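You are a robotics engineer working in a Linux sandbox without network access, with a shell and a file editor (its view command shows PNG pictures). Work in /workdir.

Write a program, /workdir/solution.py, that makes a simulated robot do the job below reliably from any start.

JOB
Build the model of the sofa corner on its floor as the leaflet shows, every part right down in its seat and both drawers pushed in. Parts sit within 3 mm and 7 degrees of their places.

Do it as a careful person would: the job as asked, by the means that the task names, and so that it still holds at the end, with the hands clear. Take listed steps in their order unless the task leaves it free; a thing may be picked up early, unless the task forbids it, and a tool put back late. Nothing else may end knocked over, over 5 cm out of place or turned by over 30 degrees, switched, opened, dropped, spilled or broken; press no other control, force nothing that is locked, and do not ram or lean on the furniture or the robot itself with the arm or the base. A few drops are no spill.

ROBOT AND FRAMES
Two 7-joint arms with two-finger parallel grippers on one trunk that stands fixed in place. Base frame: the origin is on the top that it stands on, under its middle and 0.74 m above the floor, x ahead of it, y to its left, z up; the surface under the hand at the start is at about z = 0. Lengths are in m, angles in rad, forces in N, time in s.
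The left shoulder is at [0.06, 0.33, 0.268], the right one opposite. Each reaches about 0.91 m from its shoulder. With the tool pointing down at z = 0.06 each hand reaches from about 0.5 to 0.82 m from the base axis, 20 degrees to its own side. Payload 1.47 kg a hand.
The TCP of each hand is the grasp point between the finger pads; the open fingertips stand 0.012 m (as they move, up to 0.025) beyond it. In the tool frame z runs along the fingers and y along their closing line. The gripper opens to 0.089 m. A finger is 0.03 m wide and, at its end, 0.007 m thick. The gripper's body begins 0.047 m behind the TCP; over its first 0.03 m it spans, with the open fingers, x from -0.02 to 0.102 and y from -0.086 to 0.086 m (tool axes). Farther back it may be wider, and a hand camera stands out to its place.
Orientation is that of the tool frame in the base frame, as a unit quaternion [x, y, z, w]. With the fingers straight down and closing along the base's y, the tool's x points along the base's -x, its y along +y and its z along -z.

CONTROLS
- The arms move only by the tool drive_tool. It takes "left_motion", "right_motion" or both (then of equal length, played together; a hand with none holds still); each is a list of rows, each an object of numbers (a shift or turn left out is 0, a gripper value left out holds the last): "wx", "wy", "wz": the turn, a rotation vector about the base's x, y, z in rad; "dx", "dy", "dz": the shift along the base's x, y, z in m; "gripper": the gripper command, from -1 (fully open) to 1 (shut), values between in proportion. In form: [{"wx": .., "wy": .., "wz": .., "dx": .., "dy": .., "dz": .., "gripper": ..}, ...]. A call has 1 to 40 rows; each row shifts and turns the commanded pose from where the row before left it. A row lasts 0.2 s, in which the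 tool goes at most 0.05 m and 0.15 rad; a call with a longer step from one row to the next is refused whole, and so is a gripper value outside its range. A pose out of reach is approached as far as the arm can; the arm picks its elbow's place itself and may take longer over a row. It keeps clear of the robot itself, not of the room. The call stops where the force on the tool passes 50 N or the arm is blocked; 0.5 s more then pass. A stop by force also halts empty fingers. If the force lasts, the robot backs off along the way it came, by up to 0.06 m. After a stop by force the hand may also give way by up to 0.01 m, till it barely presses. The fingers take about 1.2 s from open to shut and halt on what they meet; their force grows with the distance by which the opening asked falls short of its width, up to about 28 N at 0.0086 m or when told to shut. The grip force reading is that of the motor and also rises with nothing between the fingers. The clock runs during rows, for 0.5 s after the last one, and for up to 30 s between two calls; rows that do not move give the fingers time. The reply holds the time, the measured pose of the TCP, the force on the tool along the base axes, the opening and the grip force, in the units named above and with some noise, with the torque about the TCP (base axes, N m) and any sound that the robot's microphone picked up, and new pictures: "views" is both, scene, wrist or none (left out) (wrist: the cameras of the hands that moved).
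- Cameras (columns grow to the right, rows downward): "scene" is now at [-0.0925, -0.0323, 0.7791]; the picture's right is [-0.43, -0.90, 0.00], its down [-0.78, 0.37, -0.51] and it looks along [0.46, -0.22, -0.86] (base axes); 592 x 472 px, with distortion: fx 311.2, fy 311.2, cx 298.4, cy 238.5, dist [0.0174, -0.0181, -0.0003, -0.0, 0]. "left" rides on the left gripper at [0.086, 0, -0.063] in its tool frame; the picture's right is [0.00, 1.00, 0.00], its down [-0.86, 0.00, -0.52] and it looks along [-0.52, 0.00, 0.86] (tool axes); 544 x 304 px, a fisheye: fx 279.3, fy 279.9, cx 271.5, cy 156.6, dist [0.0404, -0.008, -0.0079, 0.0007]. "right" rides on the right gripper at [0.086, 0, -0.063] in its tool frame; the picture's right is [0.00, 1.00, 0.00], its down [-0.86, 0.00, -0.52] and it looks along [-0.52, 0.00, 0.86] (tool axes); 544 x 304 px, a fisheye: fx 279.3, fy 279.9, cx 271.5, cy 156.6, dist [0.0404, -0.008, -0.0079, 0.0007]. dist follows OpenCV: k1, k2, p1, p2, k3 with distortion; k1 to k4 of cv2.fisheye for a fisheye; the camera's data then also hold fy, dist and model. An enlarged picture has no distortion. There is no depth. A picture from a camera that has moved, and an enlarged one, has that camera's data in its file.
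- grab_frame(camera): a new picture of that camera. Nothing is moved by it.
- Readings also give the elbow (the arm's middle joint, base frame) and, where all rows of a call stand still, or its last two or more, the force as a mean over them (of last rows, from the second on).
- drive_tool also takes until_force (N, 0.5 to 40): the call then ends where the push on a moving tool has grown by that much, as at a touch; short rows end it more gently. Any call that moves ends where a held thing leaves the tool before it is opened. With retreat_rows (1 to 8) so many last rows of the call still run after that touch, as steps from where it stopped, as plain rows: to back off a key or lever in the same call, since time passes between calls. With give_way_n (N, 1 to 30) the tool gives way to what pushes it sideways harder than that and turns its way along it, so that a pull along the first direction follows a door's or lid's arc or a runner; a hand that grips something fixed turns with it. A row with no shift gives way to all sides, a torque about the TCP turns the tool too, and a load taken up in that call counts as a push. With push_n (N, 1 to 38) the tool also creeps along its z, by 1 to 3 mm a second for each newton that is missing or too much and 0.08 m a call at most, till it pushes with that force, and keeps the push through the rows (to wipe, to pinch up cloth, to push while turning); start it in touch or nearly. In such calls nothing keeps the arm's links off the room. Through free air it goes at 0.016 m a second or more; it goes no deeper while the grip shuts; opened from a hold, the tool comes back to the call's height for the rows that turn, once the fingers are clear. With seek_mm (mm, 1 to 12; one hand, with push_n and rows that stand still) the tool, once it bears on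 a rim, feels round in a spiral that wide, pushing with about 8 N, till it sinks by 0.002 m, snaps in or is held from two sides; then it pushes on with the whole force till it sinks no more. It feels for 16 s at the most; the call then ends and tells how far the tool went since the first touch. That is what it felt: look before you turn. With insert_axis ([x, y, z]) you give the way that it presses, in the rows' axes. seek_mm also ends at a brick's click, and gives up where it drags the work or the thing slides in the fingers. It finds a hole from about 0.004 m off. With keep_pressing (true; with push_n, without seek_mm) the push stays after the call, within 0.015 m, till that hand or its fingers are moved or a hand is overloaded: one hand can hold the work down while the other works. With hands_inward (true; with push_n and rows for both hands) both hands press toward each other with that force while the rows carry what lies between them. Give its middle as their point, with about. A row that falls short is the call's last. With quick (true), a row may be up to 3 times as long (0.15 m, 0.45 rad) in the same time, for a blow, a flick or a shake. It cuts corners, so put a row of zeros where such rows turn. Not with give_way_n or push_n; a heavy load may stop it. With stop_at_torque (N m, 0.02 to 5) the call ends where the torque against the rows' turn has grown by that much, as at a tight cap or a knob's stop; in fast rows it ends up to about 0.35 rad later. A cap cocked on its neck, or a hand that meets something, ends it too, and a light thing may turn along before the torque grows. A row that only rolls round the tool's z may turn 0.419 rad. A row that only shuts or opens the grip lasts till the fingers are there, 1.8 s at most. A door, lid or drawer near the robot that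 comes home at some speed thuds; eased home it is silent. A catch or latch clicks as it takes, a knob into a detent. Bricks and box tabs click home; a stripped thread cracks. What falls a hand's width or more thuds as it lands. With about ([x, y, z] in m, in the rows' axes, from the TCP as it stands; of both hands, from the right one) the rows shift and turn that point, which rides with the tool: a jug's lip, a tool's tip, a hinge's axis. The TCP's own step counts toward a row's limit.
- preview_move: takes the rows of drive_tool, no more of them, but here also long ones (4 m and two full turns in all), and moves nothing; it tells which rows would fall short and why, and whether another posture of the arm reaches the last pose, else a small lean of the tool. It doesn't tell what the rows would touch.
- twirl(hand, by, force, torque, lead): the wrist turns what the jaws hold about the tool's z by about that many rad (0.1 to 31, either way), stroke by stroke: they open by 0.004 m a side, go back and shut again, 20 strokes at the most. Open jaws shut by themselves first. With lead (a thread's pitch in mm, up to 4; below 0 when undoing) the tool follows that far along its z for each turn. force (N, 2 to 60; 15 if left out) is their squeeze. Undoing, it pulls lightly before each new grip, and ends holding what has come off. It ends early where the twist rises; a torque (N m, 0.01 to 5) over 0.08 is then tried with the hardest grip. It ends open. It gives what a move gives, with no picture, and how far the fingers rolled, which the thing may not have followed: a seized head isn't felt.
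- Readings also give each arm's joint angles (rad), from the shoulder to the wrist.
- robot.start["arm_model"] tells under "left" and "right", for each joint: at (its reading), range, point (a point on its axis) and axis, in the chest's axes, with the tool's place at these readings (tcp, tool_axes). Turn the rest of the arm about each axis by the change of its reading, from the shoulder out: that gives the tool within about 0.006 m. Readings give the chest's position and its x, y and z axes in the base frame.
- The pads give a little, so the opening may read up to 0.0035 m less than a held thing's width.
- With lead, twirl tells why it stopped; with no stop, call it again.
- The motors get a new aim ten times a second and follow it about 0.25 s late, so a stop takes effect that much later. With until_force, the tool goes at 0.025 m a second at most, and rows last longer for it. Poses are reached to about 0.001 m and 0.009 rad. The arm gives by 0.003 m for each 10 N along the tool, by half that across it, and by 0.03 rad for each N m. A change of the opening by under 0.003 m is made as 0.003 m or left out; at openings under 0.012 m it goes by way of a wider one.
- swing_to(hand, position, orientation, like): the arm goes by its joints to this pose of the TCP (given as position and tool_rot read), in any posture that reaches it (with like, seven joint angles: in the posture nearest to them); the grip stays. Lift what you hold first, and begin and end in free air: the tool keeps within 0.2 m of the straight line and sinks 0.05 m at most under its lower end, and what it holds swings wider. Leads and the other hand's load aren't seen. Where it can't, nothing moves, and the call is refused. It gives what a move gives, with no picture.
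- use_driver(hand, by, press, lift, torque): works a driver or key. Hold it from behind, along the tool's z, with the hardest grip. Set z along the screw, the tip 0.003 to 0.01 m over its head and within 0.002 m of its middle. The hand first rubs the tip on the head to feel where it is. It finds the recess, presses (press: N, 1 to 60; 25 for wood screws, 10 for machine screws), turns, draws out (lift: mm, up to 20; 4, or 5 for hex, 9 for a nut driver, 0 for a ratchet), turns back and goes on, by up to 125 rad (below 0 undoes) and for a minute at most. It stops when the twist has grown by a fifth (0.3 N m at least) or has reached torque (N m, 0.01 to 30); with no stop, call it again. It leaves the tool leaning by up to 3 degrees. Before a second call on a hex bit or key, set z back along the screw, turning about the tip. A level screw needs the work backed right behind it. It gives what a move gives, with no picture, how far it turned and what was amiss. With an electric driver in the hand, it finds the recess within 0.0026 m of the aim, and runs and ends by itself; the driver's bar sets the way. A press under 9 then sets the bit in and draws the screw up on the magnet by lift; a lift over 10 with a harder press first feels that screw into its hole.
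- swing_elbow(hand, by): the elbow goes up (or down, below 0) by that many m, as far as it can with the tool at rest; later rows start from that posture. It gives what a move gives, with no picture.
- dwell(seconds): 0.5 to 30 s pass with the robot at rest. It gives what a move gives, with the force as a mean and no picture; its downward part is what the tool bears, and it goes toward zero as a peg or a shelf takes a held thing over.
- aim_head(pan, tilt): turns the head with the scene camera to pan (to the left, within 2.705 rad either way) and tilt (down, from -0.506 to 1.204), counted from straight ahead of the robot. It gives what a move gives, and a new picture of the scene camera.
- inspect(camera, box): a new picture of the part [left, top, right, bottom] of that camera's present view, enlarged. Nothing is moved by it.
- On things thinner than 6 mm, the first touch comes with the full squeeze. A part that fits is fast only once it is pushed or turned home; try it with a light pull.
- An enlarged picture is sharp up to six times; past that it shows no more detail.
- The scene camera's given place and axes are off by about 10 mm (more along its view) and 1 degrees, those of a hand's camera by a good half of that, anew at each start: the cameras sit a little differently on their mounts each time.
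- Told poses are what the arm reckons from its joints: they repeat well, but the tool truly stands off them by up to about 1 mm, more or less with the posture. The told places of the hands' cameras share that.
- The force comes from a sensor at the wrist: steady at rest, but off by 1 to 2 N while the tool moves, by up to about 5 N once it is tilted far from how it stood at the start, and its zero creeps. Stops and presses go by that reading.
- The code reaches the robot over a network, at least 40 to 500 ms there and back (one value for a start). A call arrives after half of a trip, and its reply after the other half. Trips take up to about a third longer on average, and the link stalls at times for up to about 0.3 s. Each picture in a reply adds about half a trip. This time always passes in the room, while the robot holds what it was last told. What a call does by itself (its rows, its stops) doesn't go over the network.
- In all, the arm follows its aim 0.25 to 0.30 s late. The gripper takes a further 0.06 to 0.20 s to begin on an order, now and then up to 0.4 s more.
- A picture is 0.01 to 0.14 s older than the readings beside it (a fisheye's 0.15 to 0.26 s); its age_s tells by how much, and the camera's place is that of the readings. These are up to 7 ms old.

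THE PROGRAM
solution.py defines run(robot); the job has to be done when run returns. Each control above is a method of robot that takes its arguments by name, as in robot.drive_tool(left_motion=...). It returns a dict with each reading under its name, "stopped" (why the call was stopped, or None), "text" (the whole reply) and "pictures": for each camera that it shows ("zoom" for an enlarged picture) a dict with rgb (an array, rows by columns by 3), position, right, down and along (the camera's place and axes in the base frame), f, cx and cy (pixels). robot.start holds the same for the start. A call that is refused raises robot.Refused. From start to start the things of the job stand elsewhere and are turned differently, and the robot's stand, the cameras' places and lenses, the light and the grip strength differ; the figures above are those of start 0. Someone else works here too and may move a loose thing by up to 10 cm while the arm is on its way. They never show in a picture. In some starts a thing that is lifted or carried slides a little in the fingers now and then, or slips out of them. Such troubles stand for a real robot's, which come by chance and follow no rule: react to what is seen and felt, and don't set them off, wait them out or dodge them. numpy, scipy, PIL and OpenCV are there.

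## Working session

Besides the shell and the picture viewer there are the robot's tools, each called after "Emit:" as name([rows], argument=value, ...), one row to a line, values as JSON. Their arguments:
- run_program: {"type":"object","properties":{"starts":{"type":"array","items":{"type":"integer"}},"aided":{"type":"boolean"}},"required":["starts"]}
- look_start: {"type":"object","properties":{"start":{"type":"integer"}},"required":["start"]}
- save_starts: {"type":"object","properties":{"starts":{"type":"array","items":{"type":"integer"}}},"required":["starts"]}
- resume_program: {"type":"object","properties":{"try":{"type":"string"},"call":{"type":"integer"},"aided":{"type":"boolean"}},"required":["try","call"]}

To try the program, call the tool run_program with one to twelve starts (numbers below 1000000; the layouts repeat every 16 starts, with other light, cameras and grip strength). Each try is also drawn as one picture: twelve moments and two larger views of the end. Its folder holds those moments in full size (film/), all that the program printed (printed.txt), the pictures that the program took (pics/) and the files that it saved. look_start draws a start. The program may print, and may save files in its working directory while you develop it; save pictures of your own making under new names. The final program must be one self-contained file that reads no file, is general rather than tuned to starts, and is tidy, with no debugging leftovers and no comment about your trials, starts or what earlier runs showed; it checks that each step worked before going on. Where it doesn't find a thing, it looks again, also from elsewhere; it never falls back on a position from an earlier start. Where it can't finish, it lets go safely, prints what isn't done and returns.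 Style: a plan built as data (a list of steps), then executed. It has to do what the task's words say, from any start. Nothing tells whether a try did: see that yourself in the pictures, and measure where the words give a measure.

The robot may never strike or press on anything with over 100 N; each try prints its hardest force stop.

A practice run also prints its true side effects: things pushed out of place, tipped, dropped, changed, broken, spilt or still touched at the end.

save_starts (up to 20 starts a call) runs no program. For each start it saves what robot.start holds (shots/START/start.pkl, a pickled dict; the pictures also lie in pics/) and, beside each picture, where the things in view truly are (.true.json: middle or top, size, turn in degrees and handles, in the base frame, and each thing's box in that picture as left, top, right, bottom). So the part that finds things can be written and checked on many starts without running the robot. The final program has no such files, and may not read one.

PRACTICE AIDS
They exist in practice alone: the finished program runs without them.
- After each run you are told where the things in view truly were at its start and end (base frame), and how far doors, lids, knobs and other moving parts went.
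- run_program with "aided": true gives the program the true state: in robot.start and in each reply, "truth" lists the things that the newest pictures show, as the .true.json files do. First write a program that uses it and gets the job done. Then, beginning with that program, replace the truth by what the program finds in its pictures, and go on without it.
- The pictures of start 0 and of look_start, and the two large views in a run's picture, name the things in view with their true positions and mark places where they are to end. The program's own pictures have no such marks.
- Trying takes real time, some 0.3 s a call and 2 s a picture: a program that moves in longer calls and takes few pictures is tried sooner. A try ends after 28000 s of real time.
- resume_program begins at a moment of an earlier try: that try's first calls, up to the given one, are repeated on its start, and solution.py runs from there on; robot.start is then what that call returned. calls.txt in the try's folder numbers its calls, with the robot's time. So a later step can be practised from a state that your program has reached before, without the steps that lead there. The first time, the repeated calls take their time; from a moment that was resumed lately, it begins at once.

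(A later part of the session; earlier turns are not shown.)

View /workdir/pics/m.png

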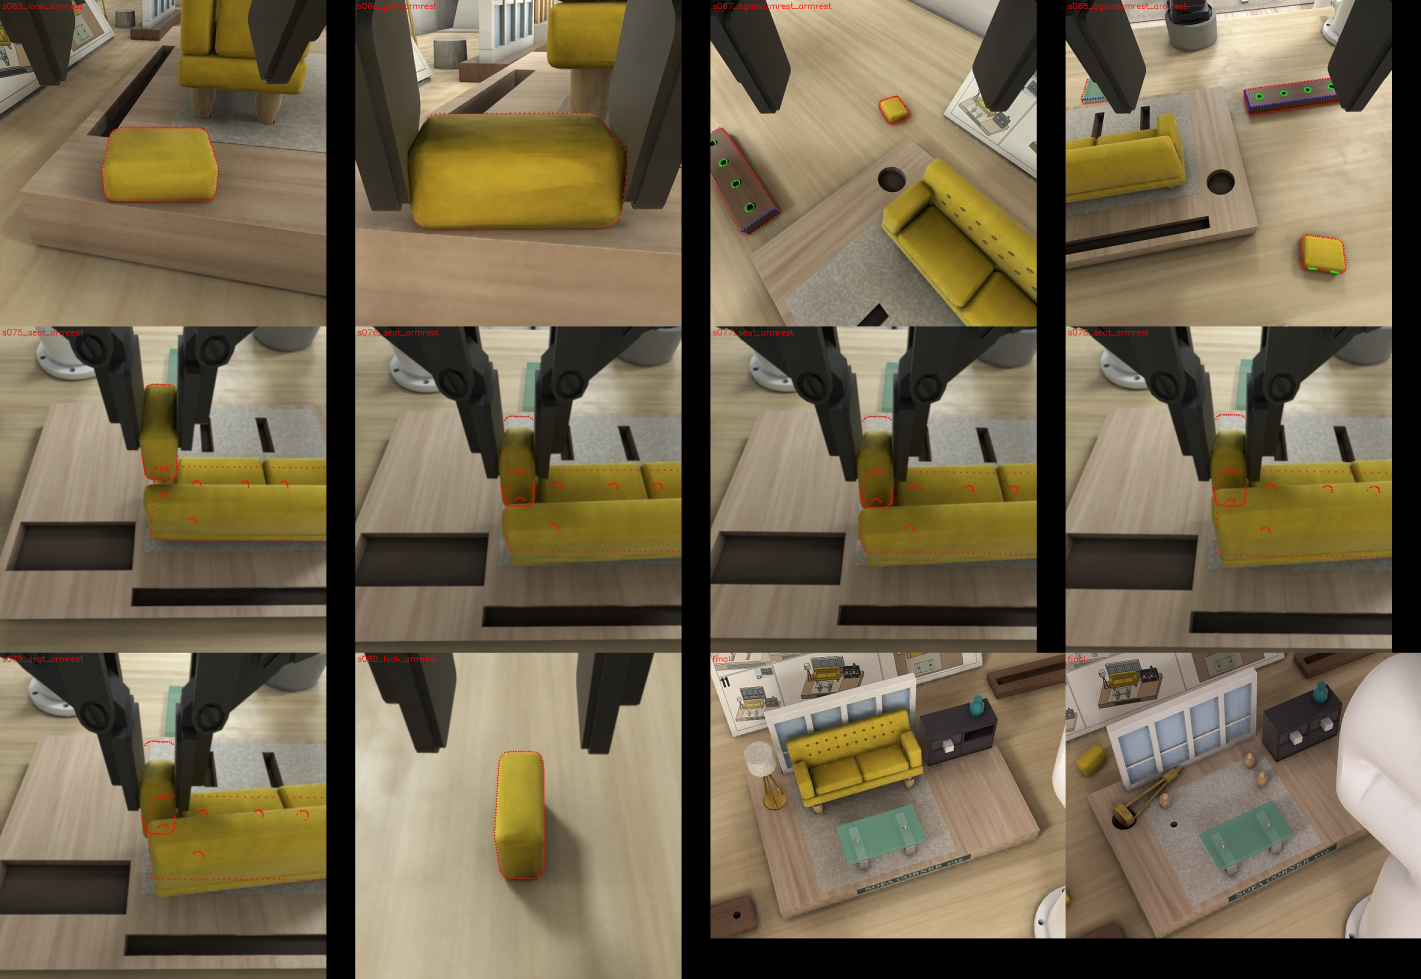

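```bash
cd /workdir && wc -l src/*.py && cat src/a_geometry.py src/b_space.py src/c_view.py
```

```text
   180 src/a_geometry.py
   177 src/b_space.py
   181 src/c_view.py
   143 src/d_parts.py
   203 src/e_robot.py
    80 src/f_sight.py
   208 src/fa_spot.py
   177 src/g_moves.py
   210 src/h_survey.py
   346 src/i_grasp.py
   250 src/j_work.py
   191 src/k_plan.py
  2346 total
import functools
import itertools
from dataclasses import dataclass

import cv2
import numpy as np
from scipy.optimize import least_squares
from scipy.spatial import ConvexHull
from scipy.spatial.transform import Rotation

MM = 1e-3
DEG = np.pi / 180
BOTH = (-1, 1)
UP = np.array([0.0, 0.0, 1.0])
inv = np.linalg.inv
norm = np.linalg.norm


# ---------------------------------------------------------------------------
# Frames: 4 x 4 matrices
# ---------------------------------------------------------------------------

def frame(position=(0, 0, 0), turn=(0, 0, 0)):
    """A frame from its origin and a rotation vector or matrix."""
    T = np.eye(4)
    T[:3, 3] = position
    T[:3, :3] = turn if np.ndim(turn) == 2 else Rotation.from_rotvec(turn).as_matrix()
    return T


def upright(x, y, z=0.0, yaw=0.0):
    return frame((x, y, z), (0, 0, yaw))


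def twist(v):
    return frame(v[:3], v[3:])


def turn_of(T):
    return Rotation.from_matrix(T[:3, :3]).as_rotvec()


def yaw_of(T):
    return np.arctan2(T[1, 0] - T[0, 1], T[0, 0] + T[1, 1])


def apply(T, points):
    return np.asarray(points) @ T[:3, :3].T + T[:3, 3]


def shifted(T, step):
    return frame(step) @ T


def raised(T, height):
    return shifted(T, (0, 0, height))


def unit(v):
    return v / np.maximum(norm(v, axis=-1, keepdims=True), 1e-12)


def dot(a, b):
    return (a * b).sum(-1)


def wrap(angle):
    return (angle + np.pi) % (2 * np.pi) - np.pi


# ---------------------------------------------------------------------------
# Shapes: convex solids and outlines on their faces (sizes in mm)
# ---------------------------------------------------------------------------

OUTLINE, CREASE, HOLE = range(3)


class Solid:
    """A convex body with its faces and edges."""

    def __init__(self, points, creases=True, outlined=True):
        points = np.asarray(points, float) * MM
        hull = ConvexHull(points)
        normals = hull.equations[:, :3]
        one, two = np.repeat(np.arange(len(normals)), 3), hull.neighbors.ravel()
        bend = dot(normals[one], normals[two])
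        keep = (one < two) & (bend < 1 - 1e-8) & outlined
        self.corners = points[hull.vertices]
        self.planes = np.unique(hull.equations.round(7), axis=0)
        self.edges = np.stack([points[hull.simplices[:, [1, 2, 0]].ravel()],
                               points[hull.simplices[:, [2, 0, 1]].ravel()],
                               normals[one], normals[two]], 1)[keep]
        self.sharp = (bend < 0.5)[keep] & creases

    def blocks(self, eye, ends):
        """Which of the lines from the eye to these points pass through the body."""
        height = self.planes[:, :3] @ eye + self.planes[:, 3]
        rate = (ends - eye) @ self.planes[:, :3].T
        at = -height / np.where(np.abs(rate) < 1e-12, 1e-12, rate)
        enter = np.where(rate < 0, at, 0).max(1)
        return np.maximum(enter, 0) < np.minimum(np.where(rate >= 0, at, 1).min(1), 1)


def box(x, y, z, rounded=0.0, **looks):
    """A box over the ranges x, y and z."""
    low, high = np.array([x, y, z], float).T
    corners = np.array(list(itertools.product(*zip(low + rounded, high - rounded))))
    if not rounded:
        return Solid(corners, **looks)
    octant = unit(np.array([v for v in itertools.product(range(4), repeat=3) if sum(v) == 3], float))
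    signs = np.sign(corners - (low + high) / 2)
    return Solid((corners[:, None] + rounded * signs[:, None] * octant).reshape(-1, 3), False)


def circle(x, y, z, radius, sides=32):
    angles = np.arange(sides) * 2 * np.pi / sides
    return np.c_[x + radius * np.cos(angles), y + radius * np.sin(angles), np.full(sides, z)]


def rectangle(x, y, z, width, depth):
    return [(x + i * width / 2, y + j * depth / 2, z) for i, j in ((-1, -1), (1, -1), (1, 1), (-1, 1))]


def turned(profile, x=0.0, y=0.0, sides=32, creases=False, **looks):
    """A convex body of revolution from (height, radius) pairs."""
    return Solid(np.vstack([circle(x, y, z, r, sides) for z, r in profile]), creases, **looks)


def span(size, middle=0.0):
    return middle - size / 2, middle + size / 2


class Shape:
    """Solids, with dark holes and other outlines on their faces (corners counter-clockwise, seen from outside)."""

    def __init__(self, solids, holes=(), marks=()):
        self.solids, self.holes = solids, holes
        edges = [s.edges for s in solids]
        kinds = [np.where(s.sharp, CREASE, OUTLINE) for s in solids]
        for outline, kind in [(hole, HOLE) for hole in holes] + [(mark, CREASE) for mark in marks]:
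            ring = np.asarray(outline, float) * MM
            normal = np.tile(unit(np.cross(ring[1] - ring[0], ring[2] - ring[1])), (len(ring), 1))
            edges.append(np.stack([ring, np.roll(ring, -1, 0), normal, normal], 1))
            kinds.append(np.full(len(ring), kind))
        self.edges, self.kinds = np.concatenate(edges), np.concatenate(kinds)
        self.corners = np.vstack([s.corners for s in solids])
        self.low, self.high = self.corners.min(0), self.corners.max(0)
        self.middle = (self.low + self.high) / 2
        self.radius = norm(self.corners - self.middle, axis=1).max()

    def blocks(self, eye, ends):
        hit = np.zeros(len(ends), bool)
        along = unit(ends - eye)
        near = norm(np.cross(self.middle - eye, along), axis=1) < self.radius
        if near.any():
            for solid in self.solids:
                hit[near] |= solid.blocks(eye, ends[near])
        return hit

    def contour(self, eye, step):
        """Points on the edges that the eye sees, with outward direction, share of length and kind."""
        a, b, one, two = self.edges.transpose(1, 0, 2)
        sight = unit(eye - a)
        faces = np.array([dot(sight, one), dot(sight, two)])
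        rim = (faces[0] > 0) != (faces[1] > 0)
        seen = rim | ((faces.min(0) > 0.12) & (self.kinds != OUTLINE))
        across = np.cross(b - a, sight)[seen]
        kind = np.where(rim, OUTLINE, self.kinds)[seen]
        outward = unit(across) * np.where((kind == HOLE) | (dot(across, (one + two)[seen]) > 0), 1, -1)[:, None]
        length = norm(across, axis=1) / step
        count = np.maximum(1, np.round(length)).astype(int)
        index = np.repeat(np.arange(len(count)), count)
        part = (np.arange(len(index)) - np.repeat(np.cumsum(count) - count, count) + 0.5) / count[index]
        points = a[seen][index] + part[:, None] * (b - a)[seen][index]
        outward, kind, share = outward[index], kind[index], (length / count)[index]
        ray = unit(points - eye)
        probe = points + np.where(kind[:, None] == OUTLINE, 0.3 * MM * outward + 4 * MM * ray, -0.6 * MM * ray)
        keep = share > 0.04
        keep[keep] = ~self.blocks(eye, probe[keep])
        return points[keep], outward[keep], share[keep], kind[keep]


# ---------------------------------------------------------------------------
# Room taken up by things: blocks with round edges, each a 5 x 3 array of
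# middle, three half sides and radius
# ---------------------------------------------------------------------------

def block(x, y, z, radius=0.0):
    """A block over the ranges x, y and z (mm)."""
    low, high = np.sort([x, y, z], axis=1).T * MM
    return np.vstack([(low + high) / 2, np.diag((high - low) / 2 - radius * MM), [radius * MM, 0, 0]])


def capsule(a, b, radius):
    a, b = np.broadcast_arrays(np.asarray(a, float), b)
    return np.stack([(a + b) / 2, (b - a) / 2, 0 * a, 0 * a, 0 * a + (radius, 0, 0)], -2)


def carried(T, blocks):
    """The blocks at one frame, or at each of many."""
    moved = np.asarray(blocks) @ np.swapaxes(T[..., None, :3, :3], -1, -2)
    moved[..., 0, :] += T[..., None, :3, 3]
    moved[..., 4, :] = np.asarray(blocks)[..., 4, :]
    return moved


def as_cover(blocks):
    """The blocks as things that hide what lies behind them: (shape, pose) pairs."""
    signs = np.array(list(itertools.product(BOTH, repeat=3)))
    ball = unit(np.array([v for v in itertools.product((-1, 0, 1), repeat=3) if any(v)], float))
    clouds = [(b[0] + signs @ b[1:4])[:, None] + 1.05 * b[4, 0] * ball for b in blocks]
    return [(Shape([Solid(np.unique(cloud.reshape(-1, 3) / MM, axis=0), outlined=False)]), np.eye(4)) for cloud in clouds]


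def nearest(blocks, points):
    """The points of the blocks' cores that are nearest to these."""
    middle, sides = blocks[..., 0, :], blocks[..., 1:4, :]
    share = np.einsum("...ij,...j->...i", sides, points - middle) / (dot(sides, sides) + 1e-12)
    return middle + np.einsum("...i,...ij->...j", np.clip(share, -1, 1), sides)


def clearance(blocks, others, far=0.03):
    """For each set of blocks the least gap to the others, up to far; below 0 where they meet."""
    flat = blocks.reshape(-1, 5, 3)
    gaps = np.full(len(flat), far)
    extent = np.abs(flat[:, 1:4]).sum(1) + flat[:, 4, :1] + far
    low, high = (flat[:, 0] - extent).T.copy(), (flat[:, 0] + extent).T.copy()
    for other in others:
        size = np.abs(other[1:4]).sum(0) + other[4, 0]
        near = np.flatnonzero((low < (other[0] + size)[:, None]).all(0) & (high > (other[0] - size)[:, None]).all(0))
        if not len(near):
            continue
        a = flat[near]
        here = a[:, 0]
        for _ in range(4):
            there = nearest(other, here)
            here = nearest(a, there)
        sides = np.concatenate([a[:, 1:4], np.broadcast_to(other[1:4], (len(a), 3, 3))], 1)
        axes = unit(np.concatenate([sides, (here - there)[:, None]], 1).round(7))
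        apart = np.abs(dot(axes, (a[:, 0] - other[0])[:, None])) - np.abs(axes @ sides.transpose(0, 2, 1)).sum(2)
        apart = np.where(dot(axes, axes) > 0.5, apart, -far).max(1)
        gaps[near] = np.minimum(gaps[near], apart - a[:, 4, 0] - other[4, 0])
    return gaps.reshape(blocks.shape[:-2]).min(-1)


# ---------------------------------------------------------------------------
# The hand and the arm
# ---------------------------------------------------------------------------

OPEN = 0.0888
DOWN = frame(turn=(0, np.pi, 0))


def fingertip(gap):
    """How far the fingertips stand beyond the TCP."""
    return np.sqrt(0.0575 ** 2 - (gap / 2 - 0.008) ** 2) - 0.0326


def finger_ranges(gap):
    inner, tip = gap / 2 / MM, fingertip(gap) / MM
    return [((-x, x), sorted((side * y0, side * y1)), z) for side in (-1, 1) for x, y0, y1, z in (
        (16, inner, inner + 7, (tip - 38, tip)),
        (8, inner + 7, inner + 14, (tip - 38, tip - 10)),
        (16, inner, inner + 28, (-55, tip - 36)))]


def hand_blocks(gap):
    """Fingers, knuckles, body and camera in the tool frame."""
    return np.array([block(*ranges) for ranges in finger_ranges(gap)] + [
        block((-9, 9), span(0.78 * gap / MM + 105), (-105, fingertip(gap) / MM - 55), 8),
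        block((-21, 30), (-50.5, 50.5), (-105, -46.5), 6),
        block((-40, 40), (-55, 55), (-160, -75), 25),
        block((-62, -30), (-25, 25), (-115, -72), 5),
        capsule((0.03, 0, -0.13), (0.08, 0, -0.075), 0.01),
        block((66, 106), (-21, 21), (-84, -43), 4)])


class Chain:
    """The joints of one arm. All methods take many postures at once."""

    def __init__(self, model, chest):
        self.zero = np.array(model["at"])
        self.low, self.high = np.array(model["range"]).T
        self.high[3] += 0.05        # the robot folds a little farther by swinging its elbow aside
        self.points = apply(chest, model["point"])
        self.axes = unit(np.array(model["axis"]) @ chest[:3, :3].T)
        self.tool = chest @ frame(model["tcp"], Rotation.from_matrix(np.array(model["tool_axes"]).T).as_matrix())
        self.cross = np.cross(np.eye(3), self.axes[:, None])
        self.foot = self.points[0] * (1, 1, 0)
        self.column = capsule(self.foot, self.points[0], 0.063)
        self.sense = np.sign(self.axes[0, 2])

    def forward(self, q):
        """Tool frames, and the joints' points and axes."""
        q = np.atleast_2d(q) - self.zero
        turns = (np.eye(3) + np.sin(q)[..., None, None] * self.cross
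                 + (1 - np.cos(q))[..., None, None] * (self.cross @ self.cross))
        T = np.tile(np.eye(4), (len(q), 1, 1))
        points, axes = np.empty((2, len(q), 7, 3))
        for i in range(7):
            points[:, i] = T[:, :3, :3] @ self.points[i] + T[:, :3, 3]
            axes[:, i] = T[:, :3, :3] @ self.axes[i]
            T[:, :3, :3] = T[:, :3, :3] @ turns[:, i]
            T[:, :3, 3] = points[:, i] - T[:, :3, :3] @ self.points[i]
        return T @ self.tool, points, axes

    def solve(self, goals, q, rounds):
        """Postures for these tool frames, reached from q by the least motion, and what they miss by."""
        for _ in range(rounds):
            T, points, axes = self.forward(q)
            turn = Rotation.from_matrix(goals[:, :3, :3] @ T[:, :3, :3].transpose(0, 2, 1)).as_rotvec()
            miss = np.c_[goals[:, :3, 3] - T[:, :3, 3], 0.25 * turn]
            rates = np.concatenate([np.cross(axes, T[:, None, :3, 3] - points), 0.25 * axes], 2)
            step = (rates @ np.linalg.solve(rates.transpose(0, 2, 1) @ rates + 2e-4 * np.eye(6), miss[..., None]))[..., 0]
            q = q + step / np.maximum(1, np.abs(step).max(1, keepdims=True) / 0.5)
        return q, norm(miss, axis=1)

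    def follow(self, paths, q):
        """The postures along paths of tool frames, and the most that each path is missed by."""
        q = np.broadcast_to(q, (len(paths), 7))
        postures, worst = [], np.zeros(len(paths))
        for goals in paths.transpose(1, 0, 2, 3):
            q, miss = self.solve(goals, q, 3)
            postures.append(q)
            worst = np.maximum(worst, miss)
        return np.stack(postures, 1), worst

    def leeway(self, q):
        return np.minimum(q - self.low, self.high - q).min(-1)

    def poised(self, bearing, roll=0.0):
        """The posture with the elbow up and the tool high and pointing down, toward this bearing."""
        return np.stack(np.broadcast_arrays(self.sense * bearing, -0.1, 0.0, 1.85, 0.0, 1.39, roll), -1)

    def above(self, tools):
        """The poised posture with the bearing and the yaw of a tool frame, or of each of many."""
        where = tools[..., :3, 3] - self.foot
        bearing = np.arctan2(where[..., 1], where[..., 0])
        yaw = np.arctan2(tools[..., 1, 0] + tools[..., 0, 1], tools[..., 0, 0] - tools[..., 1, 1])
        bearing = np.clip(bearing, -1.5, 1.5)
        return self.poised(bearing, np.clip(self.sense * wrap(bearing - yaw), -2.9, 2.9))

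    def links(self, q):
        """Blocks of the column and upper arm (four), and of the elbow, forearm and wrist."""
        T, points, axes = self.forward(q)
        shoulder, bend, elbow, wrist, roll = points[:, [0, 2, 3, 4, 6]].transpose(1, 0, 2)
        forearm = wrist + 0.2 * axes[:, 4] * np.sign(dot(axes[:, 4], elbow - wrist))[:, None]
        motor, crank = shoulder + self.sense * 0.08 * axes[:, 1], elbow - self.sense * 0.08 * axes[:, 3]
        return np.stack([capsule(self.foot, shoulder, 0.055),
                         capsule(motor, motor + 0.12 * unit(bend - shoulder), 0.055),
                         capsule(shoulder, motor, 0.055),
                         capsule(shoulder, bend, 0.052),
                         capsule(elbow, crank, 0.054),
                         capsule(crank, forearm + 0.7 * (crank - elbow), 0.048),
                         capsule(forearm, wrist, 0.052),
                         capsule(wrist - 0.04 * axes[:, 5], wrist + 0.04 * axes[:, 5], 0.05),
                         capsule(roll - 0.11 * T[:, :3, 2], roll, 0.045)], 1)


# ---------------------------------------------------------------------------
# Pictures, and the fit of shapes to their edges
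# ---------------------------------------------------------------------------

class View:
    """A picture with its camera; fix is the camera's true frame in its told one."""

    def __init__(self, picture, fix=np.eye(4), cover=()):
        self.rgb = picture.get("rgb")
        self.size = np.array(self.rgb.shape[1::-1])
        axes = np.array([picture["right"], picture["down"], picture["along"]]).T
        self.told = frame(picture["position"], Rotation.from_matrix(axes).as_matrix())
        self.T = self.told @ fix
        self.focal = np.array([picture["f"], picture.get("fy", picture["f"])])
        self.centre = np.array([picture["cx"], picture["cy"]])
        self.lens, self.dist = picture.get("model"), picture.get("dist")
        self.cover = list(cover)
        self.bounds = np.array([(0, 0), self.size - 1], float)
        self._smooth = None

    @property
    def eye(self):
        return self.T[:3, 3]

    def pixel(self, local):
        """Pixels of points given in the camera's frame."""
        side, depth = local[..., :2], local[..., 2:]
        if self.lens == "fisheye":
            off = np.maximum(norm(side, axis=-1, keepdims=True), 1e-9)
            angle = np.arctan2(off, depth)
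            plane = side / off * angle * np.polyval([*self.dist[3::-1], 1], np.minimum(angle ** 2, 1.7))
        else:
            plane = side / np.maximum(depth, 1e-4)
            if self.lens:
                plane = plane * np.polyval([*self.dist[1::-1], 1], np.minimum(dot(plane, plane), 2))[..., None]
        return plane * self.focal + self.centre

    def project(self, points):
        return self.pixel(apply(inv(self.T), points))

    def holds(self, pixels, margin=0):
        return ((pixels > self.bounds[0] + margin) & (pixels < self.bounds[1] - margin)).all(-1)

    def covered(self, points, cover=()):
        """Which points lie behind the fingers or other known things."""
        hit = np.zeros(len(points), bool)
        for shape, T in [*self.cover, *cover]:
            hit |= shape.blocks(apply(inv(T), self.eye), apply(inv(T), points))
        return hit

    @property
    def smooth(self):
        if self._smooth is None:
            self._smooth = cv2.GaussianBlur(self.rgb.astype(np.float32), (0, 0), 0.8)
        return self._smooth


def sample(image, pixels):
    pixels = np.atleast_3d(pixels).astype(np.float32) if pixels.ndim == 3 else pixels[None].astype(np.float32)
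    return cv2.remap(image, pixels[..., 0], pixels[..., 1], cv2.INTER_LINEAR, borderMode=cv2.BORDER_REPLICATE)


class Edges:
    """The contour of a shape in one view, with the picture's edge strength across it."""

    def __init__(self, view, shape, local, reach, cover=(), count=220):
        eye = inv(local)[:3, 3]
        self.view = view
        self.scale = view.focal[0] / norm(apply(local, shape.middle))
        self.step = max(3 / self.scale, min(shape.radius * 9 / count, 9 / self.scale))
        points, outward, share, kind = shape.contour(eye, self.step)
        pixels = view.pixel(apply(local, points))
        keep = view.holds(pixels, 3)
        ray = unit(points - eye)
        for side in (-1, 1):
            probes = points + side * 0.7 * MM * outward - 1.5 * MM * ray
            keep[keep] = ~view.covered(apply(view.T @ local, probes[keep]), cover)
        self.seen = share[keep].sum() / max(share.sum(), 1e-9)
        self.points, self.share, self.kind, self.pixels = points[keep], share[keep], kind[keep], pixels[keep]
        tangent = np.cross(outward, ray)[keep]
        along = unit(view.pixel(apply(local, self.points + 1e-4 * tangent)) - self.pixels)
        self.normal = along[:, ::-1] * (1, -1)
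        out = view.pixel(apply(local, self.points + 1e-4 * outward[keep])) - self.pixels
        self.normal *= np.sign(dot(self.normal, out))[:, None]
        half = int(reach * self.scale) + 4
        self.offsets = np.arange(-half, half + 1.0)
        self.strength = np.zeros((len(self.points), len(self.offsets)))
        if len(self.points):
            line = self.pixels[:, None] + self.offsets[:, None] * self.normal[:, None]
            colour = sum(sample(view.smooth, line + k * along[:, None]) for k in (-2.0, 0.0, 2.0)) / 3 + 12
            slope = np.gradient(colour, axis=1) / norm(colour.mean(1) + 12, axis=1)[:, None, None]
            shade = dot(slope, unit(colour))
            tint = norm(slope - shade[..., None] * unit(colour), axis=2)
            self.strength = np.hypot(shade, 4 * tint)
            self.strength[self.kind == HOLE] = np.maximum(shade[self.kind == HOLE], 0)

    def moved(self, local):
        """How far the points go along their normals (pixels) with the shape at another place."""
        return dot(self.view.pixel(apply(local, self.points)) - self.pixels, self.normal)

    def peaks(self, width):
        """Per point the best edge near the contour: its offset and how distinct it is (0 to 1)."""
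        s = self.strength
        crest = (s[:, 1:-1] >= s[:, :-2]) & (s[:, 1:-1] > s[:, 2:])
        merit = crest * distinct(s[:, 1:-1]) * np.exp(-0.5 * (self.offsets[1:-1] / width) ** 2)
        rows, best = np.arange(len(s)), merit.argmax(1) + 1
        left, top, right = s[rows, best - 1], s[rows, best], s[rows, best + 1]
        fine = 0.5 * (right - left) / np.maximum(2 * top - left - right, 1e-9)
        return self.offsets[best] + np.clip(fine, -0.5, 0.5), distinct(top) * (merit.max(1) > 0)

    def ridge(self, blur):
        """The edge strength less its surroundings, smoothed by so many pixels."""
        s = distinct(self.strength).astype(np.float32)
        wide = [cv2.GaussianBlur(s, (2 * int(3 * w) + 1, 1), w, borderType=cv2.BORDER_REPLICATE)
                for w in (blur, 3 * blur + 3)]
        return wide[0] - 0.7 * wide[1]


def distinct(strength):
    return strength ** 2 / (strength ** 2 + 0.016 ** 2)


@dataclass
class Fit:
    x: np.ndarray
    match: float            # share of the contour that lies on an edge of the picture
    seen: float             # share of the contour that is in view
    spread: np.ndarray      # standard error of x
    evidence: float = 0.0   # length of the contour that lies on edges, less that which doesn't (m)


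def fit(views, shape, place, x, slack, cover=(), search=None, widths=(1.2, 0.7, 0.4, 0.3, 0.3)):
    """Find the numbers x for which the shape at place(view, x), in the camera's frame, lies on the edges.

    slack tells how far each number may be off, search gives a grid of steps to try first.
    """
    x, slack = np.array(x, float), np.array(slack, float)
    prior = x.copy()

    def linear(reach):
        edges = [Edges(v, shape, place(v, x), reach, cover) for v in views]
        edges = [e for e in edges if len(e.points) > 5]
        rates = [np.stack([e.moved(place(e.view, x + 1e-4 * d)) for d in np.eye(len(x))], 1) / 1e-4 for e in edges]
        return edges, rates

    if search is not None:
        steps, reach, blur = search
        merit = -0.002 * ((steps / slack) ** 2).sum(1)
        edges, rates = linear(reach)
        for e, rate in zip(edges, rates):
            at = np.clip(np.round(steps @ rate.T - e.offsets[0]), 0, len(e.offsets) - 1).astype(int)
            values = e.ridge(max(1.0, blur * e.scale))[np.arange(len(rate)), at]
            merit += values @ e.share / e.share.sum() / len(edges)
        x += steps[merit.argmax()]
    result = Fit(x, 0.0, 0.0, slack)
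    for width in widths:
        edges, rates = linear(3 * width * MM)
        if not edges:
            return Fit(x, 0.0, 0.0, slack)
        soft = np.concatenate([np.full(len(e.points), max(width * MM * e.scale, 1.0)) for e in edges])
        found = [e.peaks(max(width * MM * e.scale, 1.0)) for e in edges]
        offset, clear = (np.concatenate(c) for c in zip(*found))
        share, rate = np.concatenate([e.share for e in edges]), np.vstack(rates)
        step = np.zeros(len(x))
        for _ in range(4):
            weight = 0.3 * share * clear / (1 + ((offset - rate @ step) / (0.7 * soft)) ** 2) ** 2
            hold = (rate.T * weight) @ rate + np.diag(slack ** -2.0)
            step = np.linalg.solve(hold, (rate.T * weight) @ offset + (prior - x) / slack ** 2)
        x = x + step
        on = clear * (np.abs(offset - rate @ step) < 0.5 + soft)
        length = np.concatenate([e.share * e.step for e in edges])
        result = Fit(x, on @ share / share.sum(), max(e.seen for e in edges), np.sqrt(np.diag(inv(hold))), (2 * on - 1) @ length)
    return result


def grid(*axes):
    """All steps for a search, from (range either way, spacing) for each number."""
    ticks = [np.arange(-round(r / s), round(r / s) + 1) * s for r, s in axes]
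    return np.stack(np.meshgrid(*ticks, indexing="ij"), -1).reshape(-1, len(axes))
```

```bash
cd /workdir && cat src/d_parts.py src/e_robot.py
```

```text
# ---------------------------------------------------------------------------
# The kit (mm). Each part has its origin in the middle of its underside,
# x to the right and y to the back as it stands in the model.
# ---------------------------------------------------------------------------

X, Y, Z = range(3)
ROUND = 0

# Colours as they differ from the table's: log red/green, log green/blue, log brightness.
BEECH, YELLOW, BRASS = (0.08, 0.10, -0.15), (0.03, 0.80, 0.0), (0.11, 0.44, -0.2)
GREY, BLUE, DARK, BLACK = (-0.07, -0.14, 0.1), (-0.2, -0.3, 0.1), (-0.05, -0.22, -0.9), (0.0, -0.07, -1.3)
GREEN, TEAL, BROWN = (-0.32, -0.06, 0.0), (-0.45, -0.16, -0.6), (0.11, -0.05, -0.55)


@dataclass(eq=False)
class Kind:
    name: str
    shape: Shape
    colours: tuple = ()
    grips: tuple = ()       # (closing axis, x, y and z range of what the pads can bear on)
    turns: int = 1          # in how many ways it can be turned on the spot and look the same
    falls: tuple = ()       # the sides that it readily comes to lie on
    perches: tuple = ()     # other sides that it can stand on
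    mirrors: bool = False   # its sides mirror the table, so only upper faces show its colour

    def __post_init__(self):
        self.blocks = np.array([block(*np.c_[s.corners.min(0), s.corners.max(0)] / MM) for s in self.shape.solids])
        self.bulk = block(*np.c_[self.shape.low, self.shape.high] / MM)[None]
        self.rests = [np.eye(4)] + [self.lying_on(side) for side in (*self.falls, *self.perches)]

    def lying_on(self, side):
        """Its pose on the table, with that side down and its middle over the origin."""
        planes = ConvexHull(self.shape.corners).equations
        nearness = planes[:, :3] @ side / -(planes[:, :3] @ self.shape.middle + planes[:, 3])
        down = unit(planes[nearness > nearness.max() * (1 - 1e-6), :3].mean(0))
        T = frame(turn=Rotation.align_vectors([-UP], [down])[0].as_matrix())
        return shifted(T, -np.r_[apply(T, self.shape.middle)[:2], apply(T, self.shape.corners)[:, 2].min()])


@dataclass(eq=False)
class Thing:
    kind: Kind
    pose: np.ndarray
    seated: bool = False
    doubt: bool = False     # its sides were not clearly told apart
    fallen: bool = False    # it may have come to lie on any of them

    @property
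    def middle(self):
        return apply(self.pose, self.kind.shape.middle)

    @property
    def corners(self):
        return apply(self.pose, self.kind.shape.corners)

    @property
    def blocks(self):
        return carried(self.pose, self.kind.blocks)

    @property
    def coloured(self):
        """For each solid, the corners of what shows the part's colour."""
        clouds = [apply(self.pose, solid.corners) for solid in self.kind.shape.solids]
        return [c[c[:, 2] > c[:, 2].max() - 1 * MM] for c in clouds] if self.kind.mirrors else clouds


def cushion(name, size, axes, holes, **more):
    flat = [span(length - 6, middle) for length, middle in zip(size, (0, 0, size[2] / 2))]
    whole = [span(size[0]), span(size[1]), (0, size[2])]
    grips = [(axis, *flat[:axis], whole[axis], *flat[axis + 1:]) for axis in axes]
    return Kind(name, Shape([box(*whole, rounded=4)], holes), [YELLOW], grips, **more)


def pin(x, y, foot, top, radius=3.0):
    return turned([(foot, radius), (top - 2, radius), (top, radius - 1.3)], x, y, 16)


def sockets(*places):
    return [circle(x, y, 0, 3.4, 12)[::-1] for x, y in places]


def on_front(outline):
    """An outline drawn on a level face, stood up so that it faces the front."""
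    return np.array(outline)[:, [0, 2, 1]]


FRONT, REAR, LEFT, RIGHT, HEAD = (0, -1, 0), (0, 1, 0), (-1, 0, 0), (1, 0, 0), (0, 0, 1)
BASE_PINS = [(s * x, y) for s in BOTH for x, y in ((14.7, -8.2), (50.7, -8.2), (75.2, -19.2), (75.2, 2.8), (55, 21.2))]
BUTTONS = [on_front(circle(6.43 * k, z, -7.35, 1.95, 8)) for k in range(-9, 10, 2) for z in (24.9, 38.9)]

FLOOR = Kind("floor", Shape(
    [box((-150, 210), (-140, 80), (0, 30), outlined=False)],
    [circle(66 * i, 17 * j, 30, 4.45, 16) for i in BOTH for j in BOTH]
    + [rectangle(32 * i, -94, 30, 12.65, 48.6) for i in BOTH]
    + [rectangle(0, 66, 30, 200.9, 12.75), rectangle(152, 26, 30, 100.8, 40.7), circle(-120, 22, 30, 16.3)]))
LANDMARKS = Shape(FLOOR.shape.solids, FLOOR.shape.holes, [rectangle(30, -30, 30, 360, 220), rectangle(-1.4, -50, 30.4, 187, 164.2)])
LEG = Kind("leg", Shape([turned([(0, 3.2), (1, 4.15), (10.6, 4.15)]), turned([(10.6, 4.4), (21.5, 6.5), (32.4, 6.5)]),
                         pin(0, 0, 32.4, 39, 3.5)]),
           [BEECH], [(X, span(13), span(4), (21.5, 32.4)), (Z, span(6), span(6), (0, 39))], ROUND, falls=[FRONT])
BASE = Kind("base", Shape([box(span(167.8), span(57.8), (0, 16), rounded=3)] + [pin(x, y, 16, 23.8) for x, y in BASE_PINS],
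                          sockets(*itertools.product((-66, 66), (-17, 17)))),
            [YELLOW], [(Y, span(162), span(57.8), (2.5, 13.5))], perches=[HEAD, LEFT, RIGHT])
PAD = cushion("pad", (63.8, 40.8, 13.9), (X, Y), sockets((-18, 0), (18, 0)), turns=2, falls=[HEAD], perches=[FRONT, REAR])
BACK = cushion("back", (167.8, 14.7, 50), (Y, Z), BUTTONS + sockets((-55, 0), (55, 0)),
               falls=[FRONT, REAR], perches=[LEFT, RIGHT])
ARMREST = cushion("armrest", (16.9, 40.8, 32.2), (X, Y, Z), sockets((0, -11), (0, 11)),
                  turns=2, falls=[RIGHT], perches=[FRONT, REAR, HEAD])
TRESTLE = Kind("trestle", Shape([box(span(12), span(48), (0, 12.5)), box(span(12), span(48), (34, 41.4)), pin(0, 0, 41.4, 50)]
                                + [box(span(12), span(4.9, 21.55 * s), (12.5, 34)) for s in BOTH]),
               [GREY], [(Y, span(12), span(48), (0, 41.4)), (X, span(12), span(48), (34, 41.4))], 2,
               falls=[RIGHT], perches=[FRONT], mirrors=True)
TOP = Kind("table top", Shape([box(span(103.7), span(53.6), (0, 8.5))]),
           [GREEN], [(Y, span(103.7), span(53.6), (0, 8.5))], 2)
STAND = Kind("lamp stand", Shape([turned([(0, 14.2), (2, 15.75), (11.9, 15.75)], creases=True), turned([(82, 5.9), (100, 5.9)], creases=True),
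                                  turned([(11.9, 11), (64, 6)], outlined=False), turned([(64, 6), (82, 4.5)], outlined=False),
                                  pin(0, 0, 100, 112)]),
             [BRASS], [(X, span(11.8), span(4), (82, 100)), (X, span(31.5), span(4), (2, 11.9))], ROUND, falls=[FRONT])
SHADE = Kind("lampshade", Shape([turned([(0, 18), (27, 17.1)], creases=True)], sockets((0, 0))),
             [GREY], [(X, span(35.5), span(4), (0, 27)), (Z, span(24), span(24), (0, 27))], ROUND, falls=[FRONT, HEAD])
SIDEBOARD = Kind("sideboard", Shape([Solid(rectangle(0, 0, 0, 97.4, 37.4) + rectangle(0, 0, 1.3, 100, 40) + rectangle(0, 0, 77.4, 100, 40))],
                                    [circle(26, 0, 77.4, 7.5)] + [on_front(rectangle(24 * s, 56.5, -20, 44, 21)) for s in BOTH]),
                 [DARK, BLACK], [(Y, span(100), span(40), (0, 77.4)), (Z, span(100), span(40), (0, 77.4))],
                 falls=[FRONT, REAR], perches=[LEFT, RIGHT])
VASE = Kind("vase", Shape([turned([(0, 6.7), (8.2, 6.7)]), turned([(8.2, 7), (13.6, 9.5), (23.8, 9.5), (30.5, 4.7)]),
                           turned([(30.5, 4.7), (36.8, 5.85)], creases=True)]),
            [TEAL], [(X, span(19), span(4), (13.6, 23.8)), (Z, span(8), span(8), (0, 36.8))], ROUND, falls=[FRONT])
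DRAWER = Kind("drawer", Shape([Solid([corner for y, less in ((-11, 0), (22, 0), (24, 4))
                                      for corner in on_front(rectangle(0, 9.85, y, 42.8 - less, 19.7 - less))]),
                               box(span(12), (-24, -11), (4.5, 15.3))]),
              [DARK], [(X, span(12), (-24, -11), (4.5, 15.3)), (X, span(42.8), (-11, 24), (0, 19.7)),
                       (Z, span(12), (-24, -11), (4.5, 15.3)), (Z, span(42.8), (-11, 24), (0, 19.7))], perches=[LEFT, RIGHT, REAR])
WINDOW = Kind("window", Shape([box(span(200), span(12), (0, 139))]),
              [GREY, BLUE], [(Y, span(200), span(12), (0, 139))], 2, perches=[FRONT])
WINDOW.rests[0] = upright(0, 0, 6.5 * MM)

WINDOW_RACK = Kind("window rack", Shape([box(span(220), span(40), (0, 16))]), [BROWN], turns=2)
LEG_RACK = Kind("leg rack", Shape([box(span(160), span(40), (0, 16))], [circle(20 * k, 0, 16, 4.9, 12) for k in (-3, -1, 1, 3)]),
                [BROWN], turns=2)
LEAFLET = Kind("leaflet", Shape([Solid([(210 * s, y + t, z) for s in BOTH for y, z in ((0, 0), (151, 262)) for t in (0, 4)], False)]))
LEAFLET.blocks = np.vstack([carried(frame(turn=(-30 * DEG, 0, 0)), [block(span(432), (-6, 10), (0, 310))]),
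                            [block(span(428), (-22, 175), (0, 12)), block(span(300), (80, 175), (0, 140))]])


# ---------------------------------------------------------------------------
# The robot: arms, cameras and head
# ---------------------------------------------------------------------------

ROW_KEYS = ("dx", "dy", "dz", "wx", "wy", "wz")
CAMERA_PLACE = (0.086, 0.0, -0.063)
PARK_BEARING = 1.4
TRUNK = [capsule((0, 0, -0.05), (0, 0, 0.08), 0.052), block((-120, 66), (-26, 26), (40, 130), 5),
         capsule((0, 0, 0.1), (-0.135, 0, 0.6), 0.04)]


class Trouble(Exception):
    """Something went otherwise than planned. blame lists the stances, as (arm, tool frame), at which it did."""

    def __init__(self, what, blame=()):
        super().__init__(what)
        self.blame = list(blame)


class Refusal(Trouble):
    """The robot would not carry out a call."""


class Lost(Trouble):
    """A part is not where it was thought to be."""

    def __init__(self, thing, how, blame=()):
        super().__init__(f"the {thing.kind.name} {how}", blame)
        self.thing = thing


def step_between(a, b):
    return np.r_[b[:3, 3] - a[:3, 3], turn_of(b @ inv(a))]


def stepped(T, step):
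    return frame(T[:3, 3] + step[:3], Rotation.from_rotvec(step[3:]).as_matrix() @ T[:3, :3])


def as_rows(frames):
    return [dict(zip(ROW_KEYS, map(float, step_between(a, b)))) for a, b in zip(frames, frames[1:])]


def paced(frames, pace):
    """Frames along the same way, spaced so that no row is longer than pace."""
    steps = np.array([step_between(a, b) for a, b in zip(frames, frames[1:])])
    rows = np.maximum(norm(steps[:, :3], axis=1) / pace, norm(steps[:, 3:], axis=1) / 0.13)
    marks = np.r_[0, np.cumsum(rows + 1e-9)]
    places = np.interp(np.linspace(0, marks[-1], int(np.ceil(marks[-1])) + 1), marks, np.arange(len(marks)))
    index = np.minimum(places.astype(int), len(steps) - 1)
    return [stepped(frames[i], (place - i) * steps[i]) for i, place in zip(index, places)]


def box_around(view, pixel, width, height):
    """A box of pixels about this one that lies within the picture."""
    half = np.minimum(np.array([width, height]) / 2, view.size / 2)
    middle = np.clip(pixel, half, view.size - half)
    return [int(round(v)) for v in (*(middle - half), *(middle + half))]


class Arm:
    """One arm with its hand and camera. aim is the tool frame that it was last told."""

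    def __init__(self, rig, name):
        start = rig.robot.start
        self.rig, self.name = rig, name
        self.chain = Chain(start["arm_model"][name], frame(start["chest position"], np.array(start["chest axes"]).T))
        self.parking = self.chain.poised(np.sign(self.chain.foot[1]) * PARK_BEARING)
        self.parked = False
        self.aim = self.tool
        self.lens = View(start["pictures"][name])
        self.mount = frame(CAMERA_PLACE, (inv(self.tool) @ self.lens.told)[:3, :3])
        self.fix, self.table_tint = np.eye(4), None
        self.offsets = []

    def read(self, key):
        return self.rig.reading[f"{self.name}_{key}"]

    @property
    def tool(self):
        return frame(self.read("position"), Rotation.from_quat(self.read("tool_rot")).as_matrix())

    @property
    def q(self):
        return np.array(self.read("joint angles"))

    @property
    def gap(self):
        return self.read("finger_gap")

    @property
    def force(self):
        return np.array(self.read("ft_force"))

    def play(self, rows, **options):
        """Run rows; returns why they were stopped, if they were."""
        self.parked = False
        stopped = self.rig.call("drive_tool", **{f"{self.name}_motion": rows}, **options)["stopped"]
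        for row in rows:
            self.aim = stepped(self.aim, np.array([row.get(key, 0.0) for key in ROW_KEYS]))
        lag = step_between(self.aim, self.tool)
        astray = stopped or "push_n" in options or norm(lag[:3]) > 3 * MM or norm(lag[3:]) > 0.03
        self.aim = stepped(self.aim, lag * (1.0 if astray else 0.2))
        return stopped

    def drive(self, *stretches, pace=0.045, rest=1, grip=None, **options):
        """Go along stretches of tool frames, with a halt between them; returns why it stopped short, if it did."""
        rows, at = [], self.aim
        for stretch in stretches:
            frames = paced([at, *np.reshape(stretch, (-1, 4, 4))], pace)
            if np.abs(frames[-1] - at).max() > 1e-4:
                rows += [{}] * bool(rows) + as_rows(frames)
            at = frames[-1]
        rows += [{}] * max(rest, not rows)
        if grip is not None:
            rows[0] = {**rows[0], "gripper": float(np.clip(1 - 2 * grip / OPEN, -1, 1))}
        for first in range(0, len(rows), 40):
            stopped = self.play(rows[first:first + 40], **options)
            if stopped:
                return stopped
        return None

    def set_gap(self, gap):
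        self.play([{"gripper": float(np.clip(1 - 2 * gap / OPEN, -1, 1))}])

    def can_follow(self, frames):
        """Whether the robot itself finds this way open."""
        reply = self.rig.call("preview_move", **{f"{self.name}_motion": as_rows([self.aim, *frames])})
        if "fall short" in reply["text"]: say("preview", reply["text"][:400].replace("\n", "|"))
        return "fall short" not in reply["text"]

    def swing(self, posture, splits=2):
        """Go to a posture by the joints, in shorter swings where the robot finds no way for a long one."""
        T = self.chain.forward(posture)[0][0]
        self.parked = False
        try:
            stopped = self.rig.call("swing_to", hand=self.name, position=T[:3, 3].tolist(), like=posture.tolist(),
                                    orientation=Rotation.from_matrix(T[:3, :3]).as_quat().tolist())["stopped"]
        except Refusal:
            if not splits:
                raise
            self.swing(self.chain.poised((self.q[0] + posture[0]) / 2 * self.chain.sense, (self.q[6] + posture[6]) / 2), splits - 1)
            return self.swing(posture, splits - 1)
        self.aim = self.tool
        if stopped:
            raise Trouble(f"the {self.name} arm was stopped: {stopped}")

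    def camera(self, tool):
        return tool @ self.mount @ self.fix

    def picture(self, middle, radius):
        """An enlarged picture from the hand that takes in a ball about this point."""
        local = apply(inv(self.camera(self.tool)), middle)
        width = np.clip(2 * self.lens.focal[0] * radius / norm(local), self.lens.size[0] / 6, self.lens.size[0] / 1.5)
        box = box_around(self.lens, self.lens.pixel(local), width, 40)
        picture = self.rig.call("inspect", camera=self.name, box=box)["pictures"]["zoom"]
        self.offsets.append(picture["position"] - apply(self.tool, CAMERA_PLACE))
        view = View({**picture, "position": picture["position"] - np.mean(self.offsets, 0)}, self.fix)
        view.tool = view.told @ inv(self.mount)
        view.cover = [(Shape([box_with_margin(r) for r in finger_ranges(self.gap)]), view.tool)]
        view.bounds[:, 1] = np.clip(view.centre[1] + view.focal[1] * np.array((-0.78, 0.68)), 0, view.size[1] - 1)
        return view

    def wide_picture(self):
        return self.picture(apply(self.camera(self.tool), (0, 0, 0.4)), 1.0)


def box_with_margin(ranges):
    x, y, z = np.array(ranges, float)
    return box(x + (-1, 1), y + (-0.3, 0.3), z + (-1, 0))


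class Rig:
    """The robot and its newest readings."""

    def __init__(self, robot):
        self.robot, self.reading = robot, robot.start
        self.arms = [Arm(self, "left"), Arm(self, "right")]
        self.head = View(robot.start["pictures"]["scene"])
        self.head_fix, self.table_tint = np.eye(4), None

    def call(self, control, **arguments):
        try:
            reply = getattr(self.robot, control)(**arguments)
        except self.robot.Refused as refusal:
            raise Refusal(f"{control} was refused: {refusal}") from refusal
        if "left_position" in reply:
            self.reading = reply
        return reply

    def other(self, arm):
        return self.arms[arm is self.arms[0]]

    def turn_head(self, pan, tilt):
        self.head = View(self.call("aim_head", pan=pan, tilt=tilt)["pictures"]["scene"], self.head_fix)
        return self.head

    def picture(self, middle, zoom):
        """An enlarged picture from the head."""
        box = box_around(self.head, self.head.project(middle), *self.head.size / zoom)
        return View(self.call("inspect", camera="scene", box=box)["pictures"]["zoom"], self.head_fix)
```

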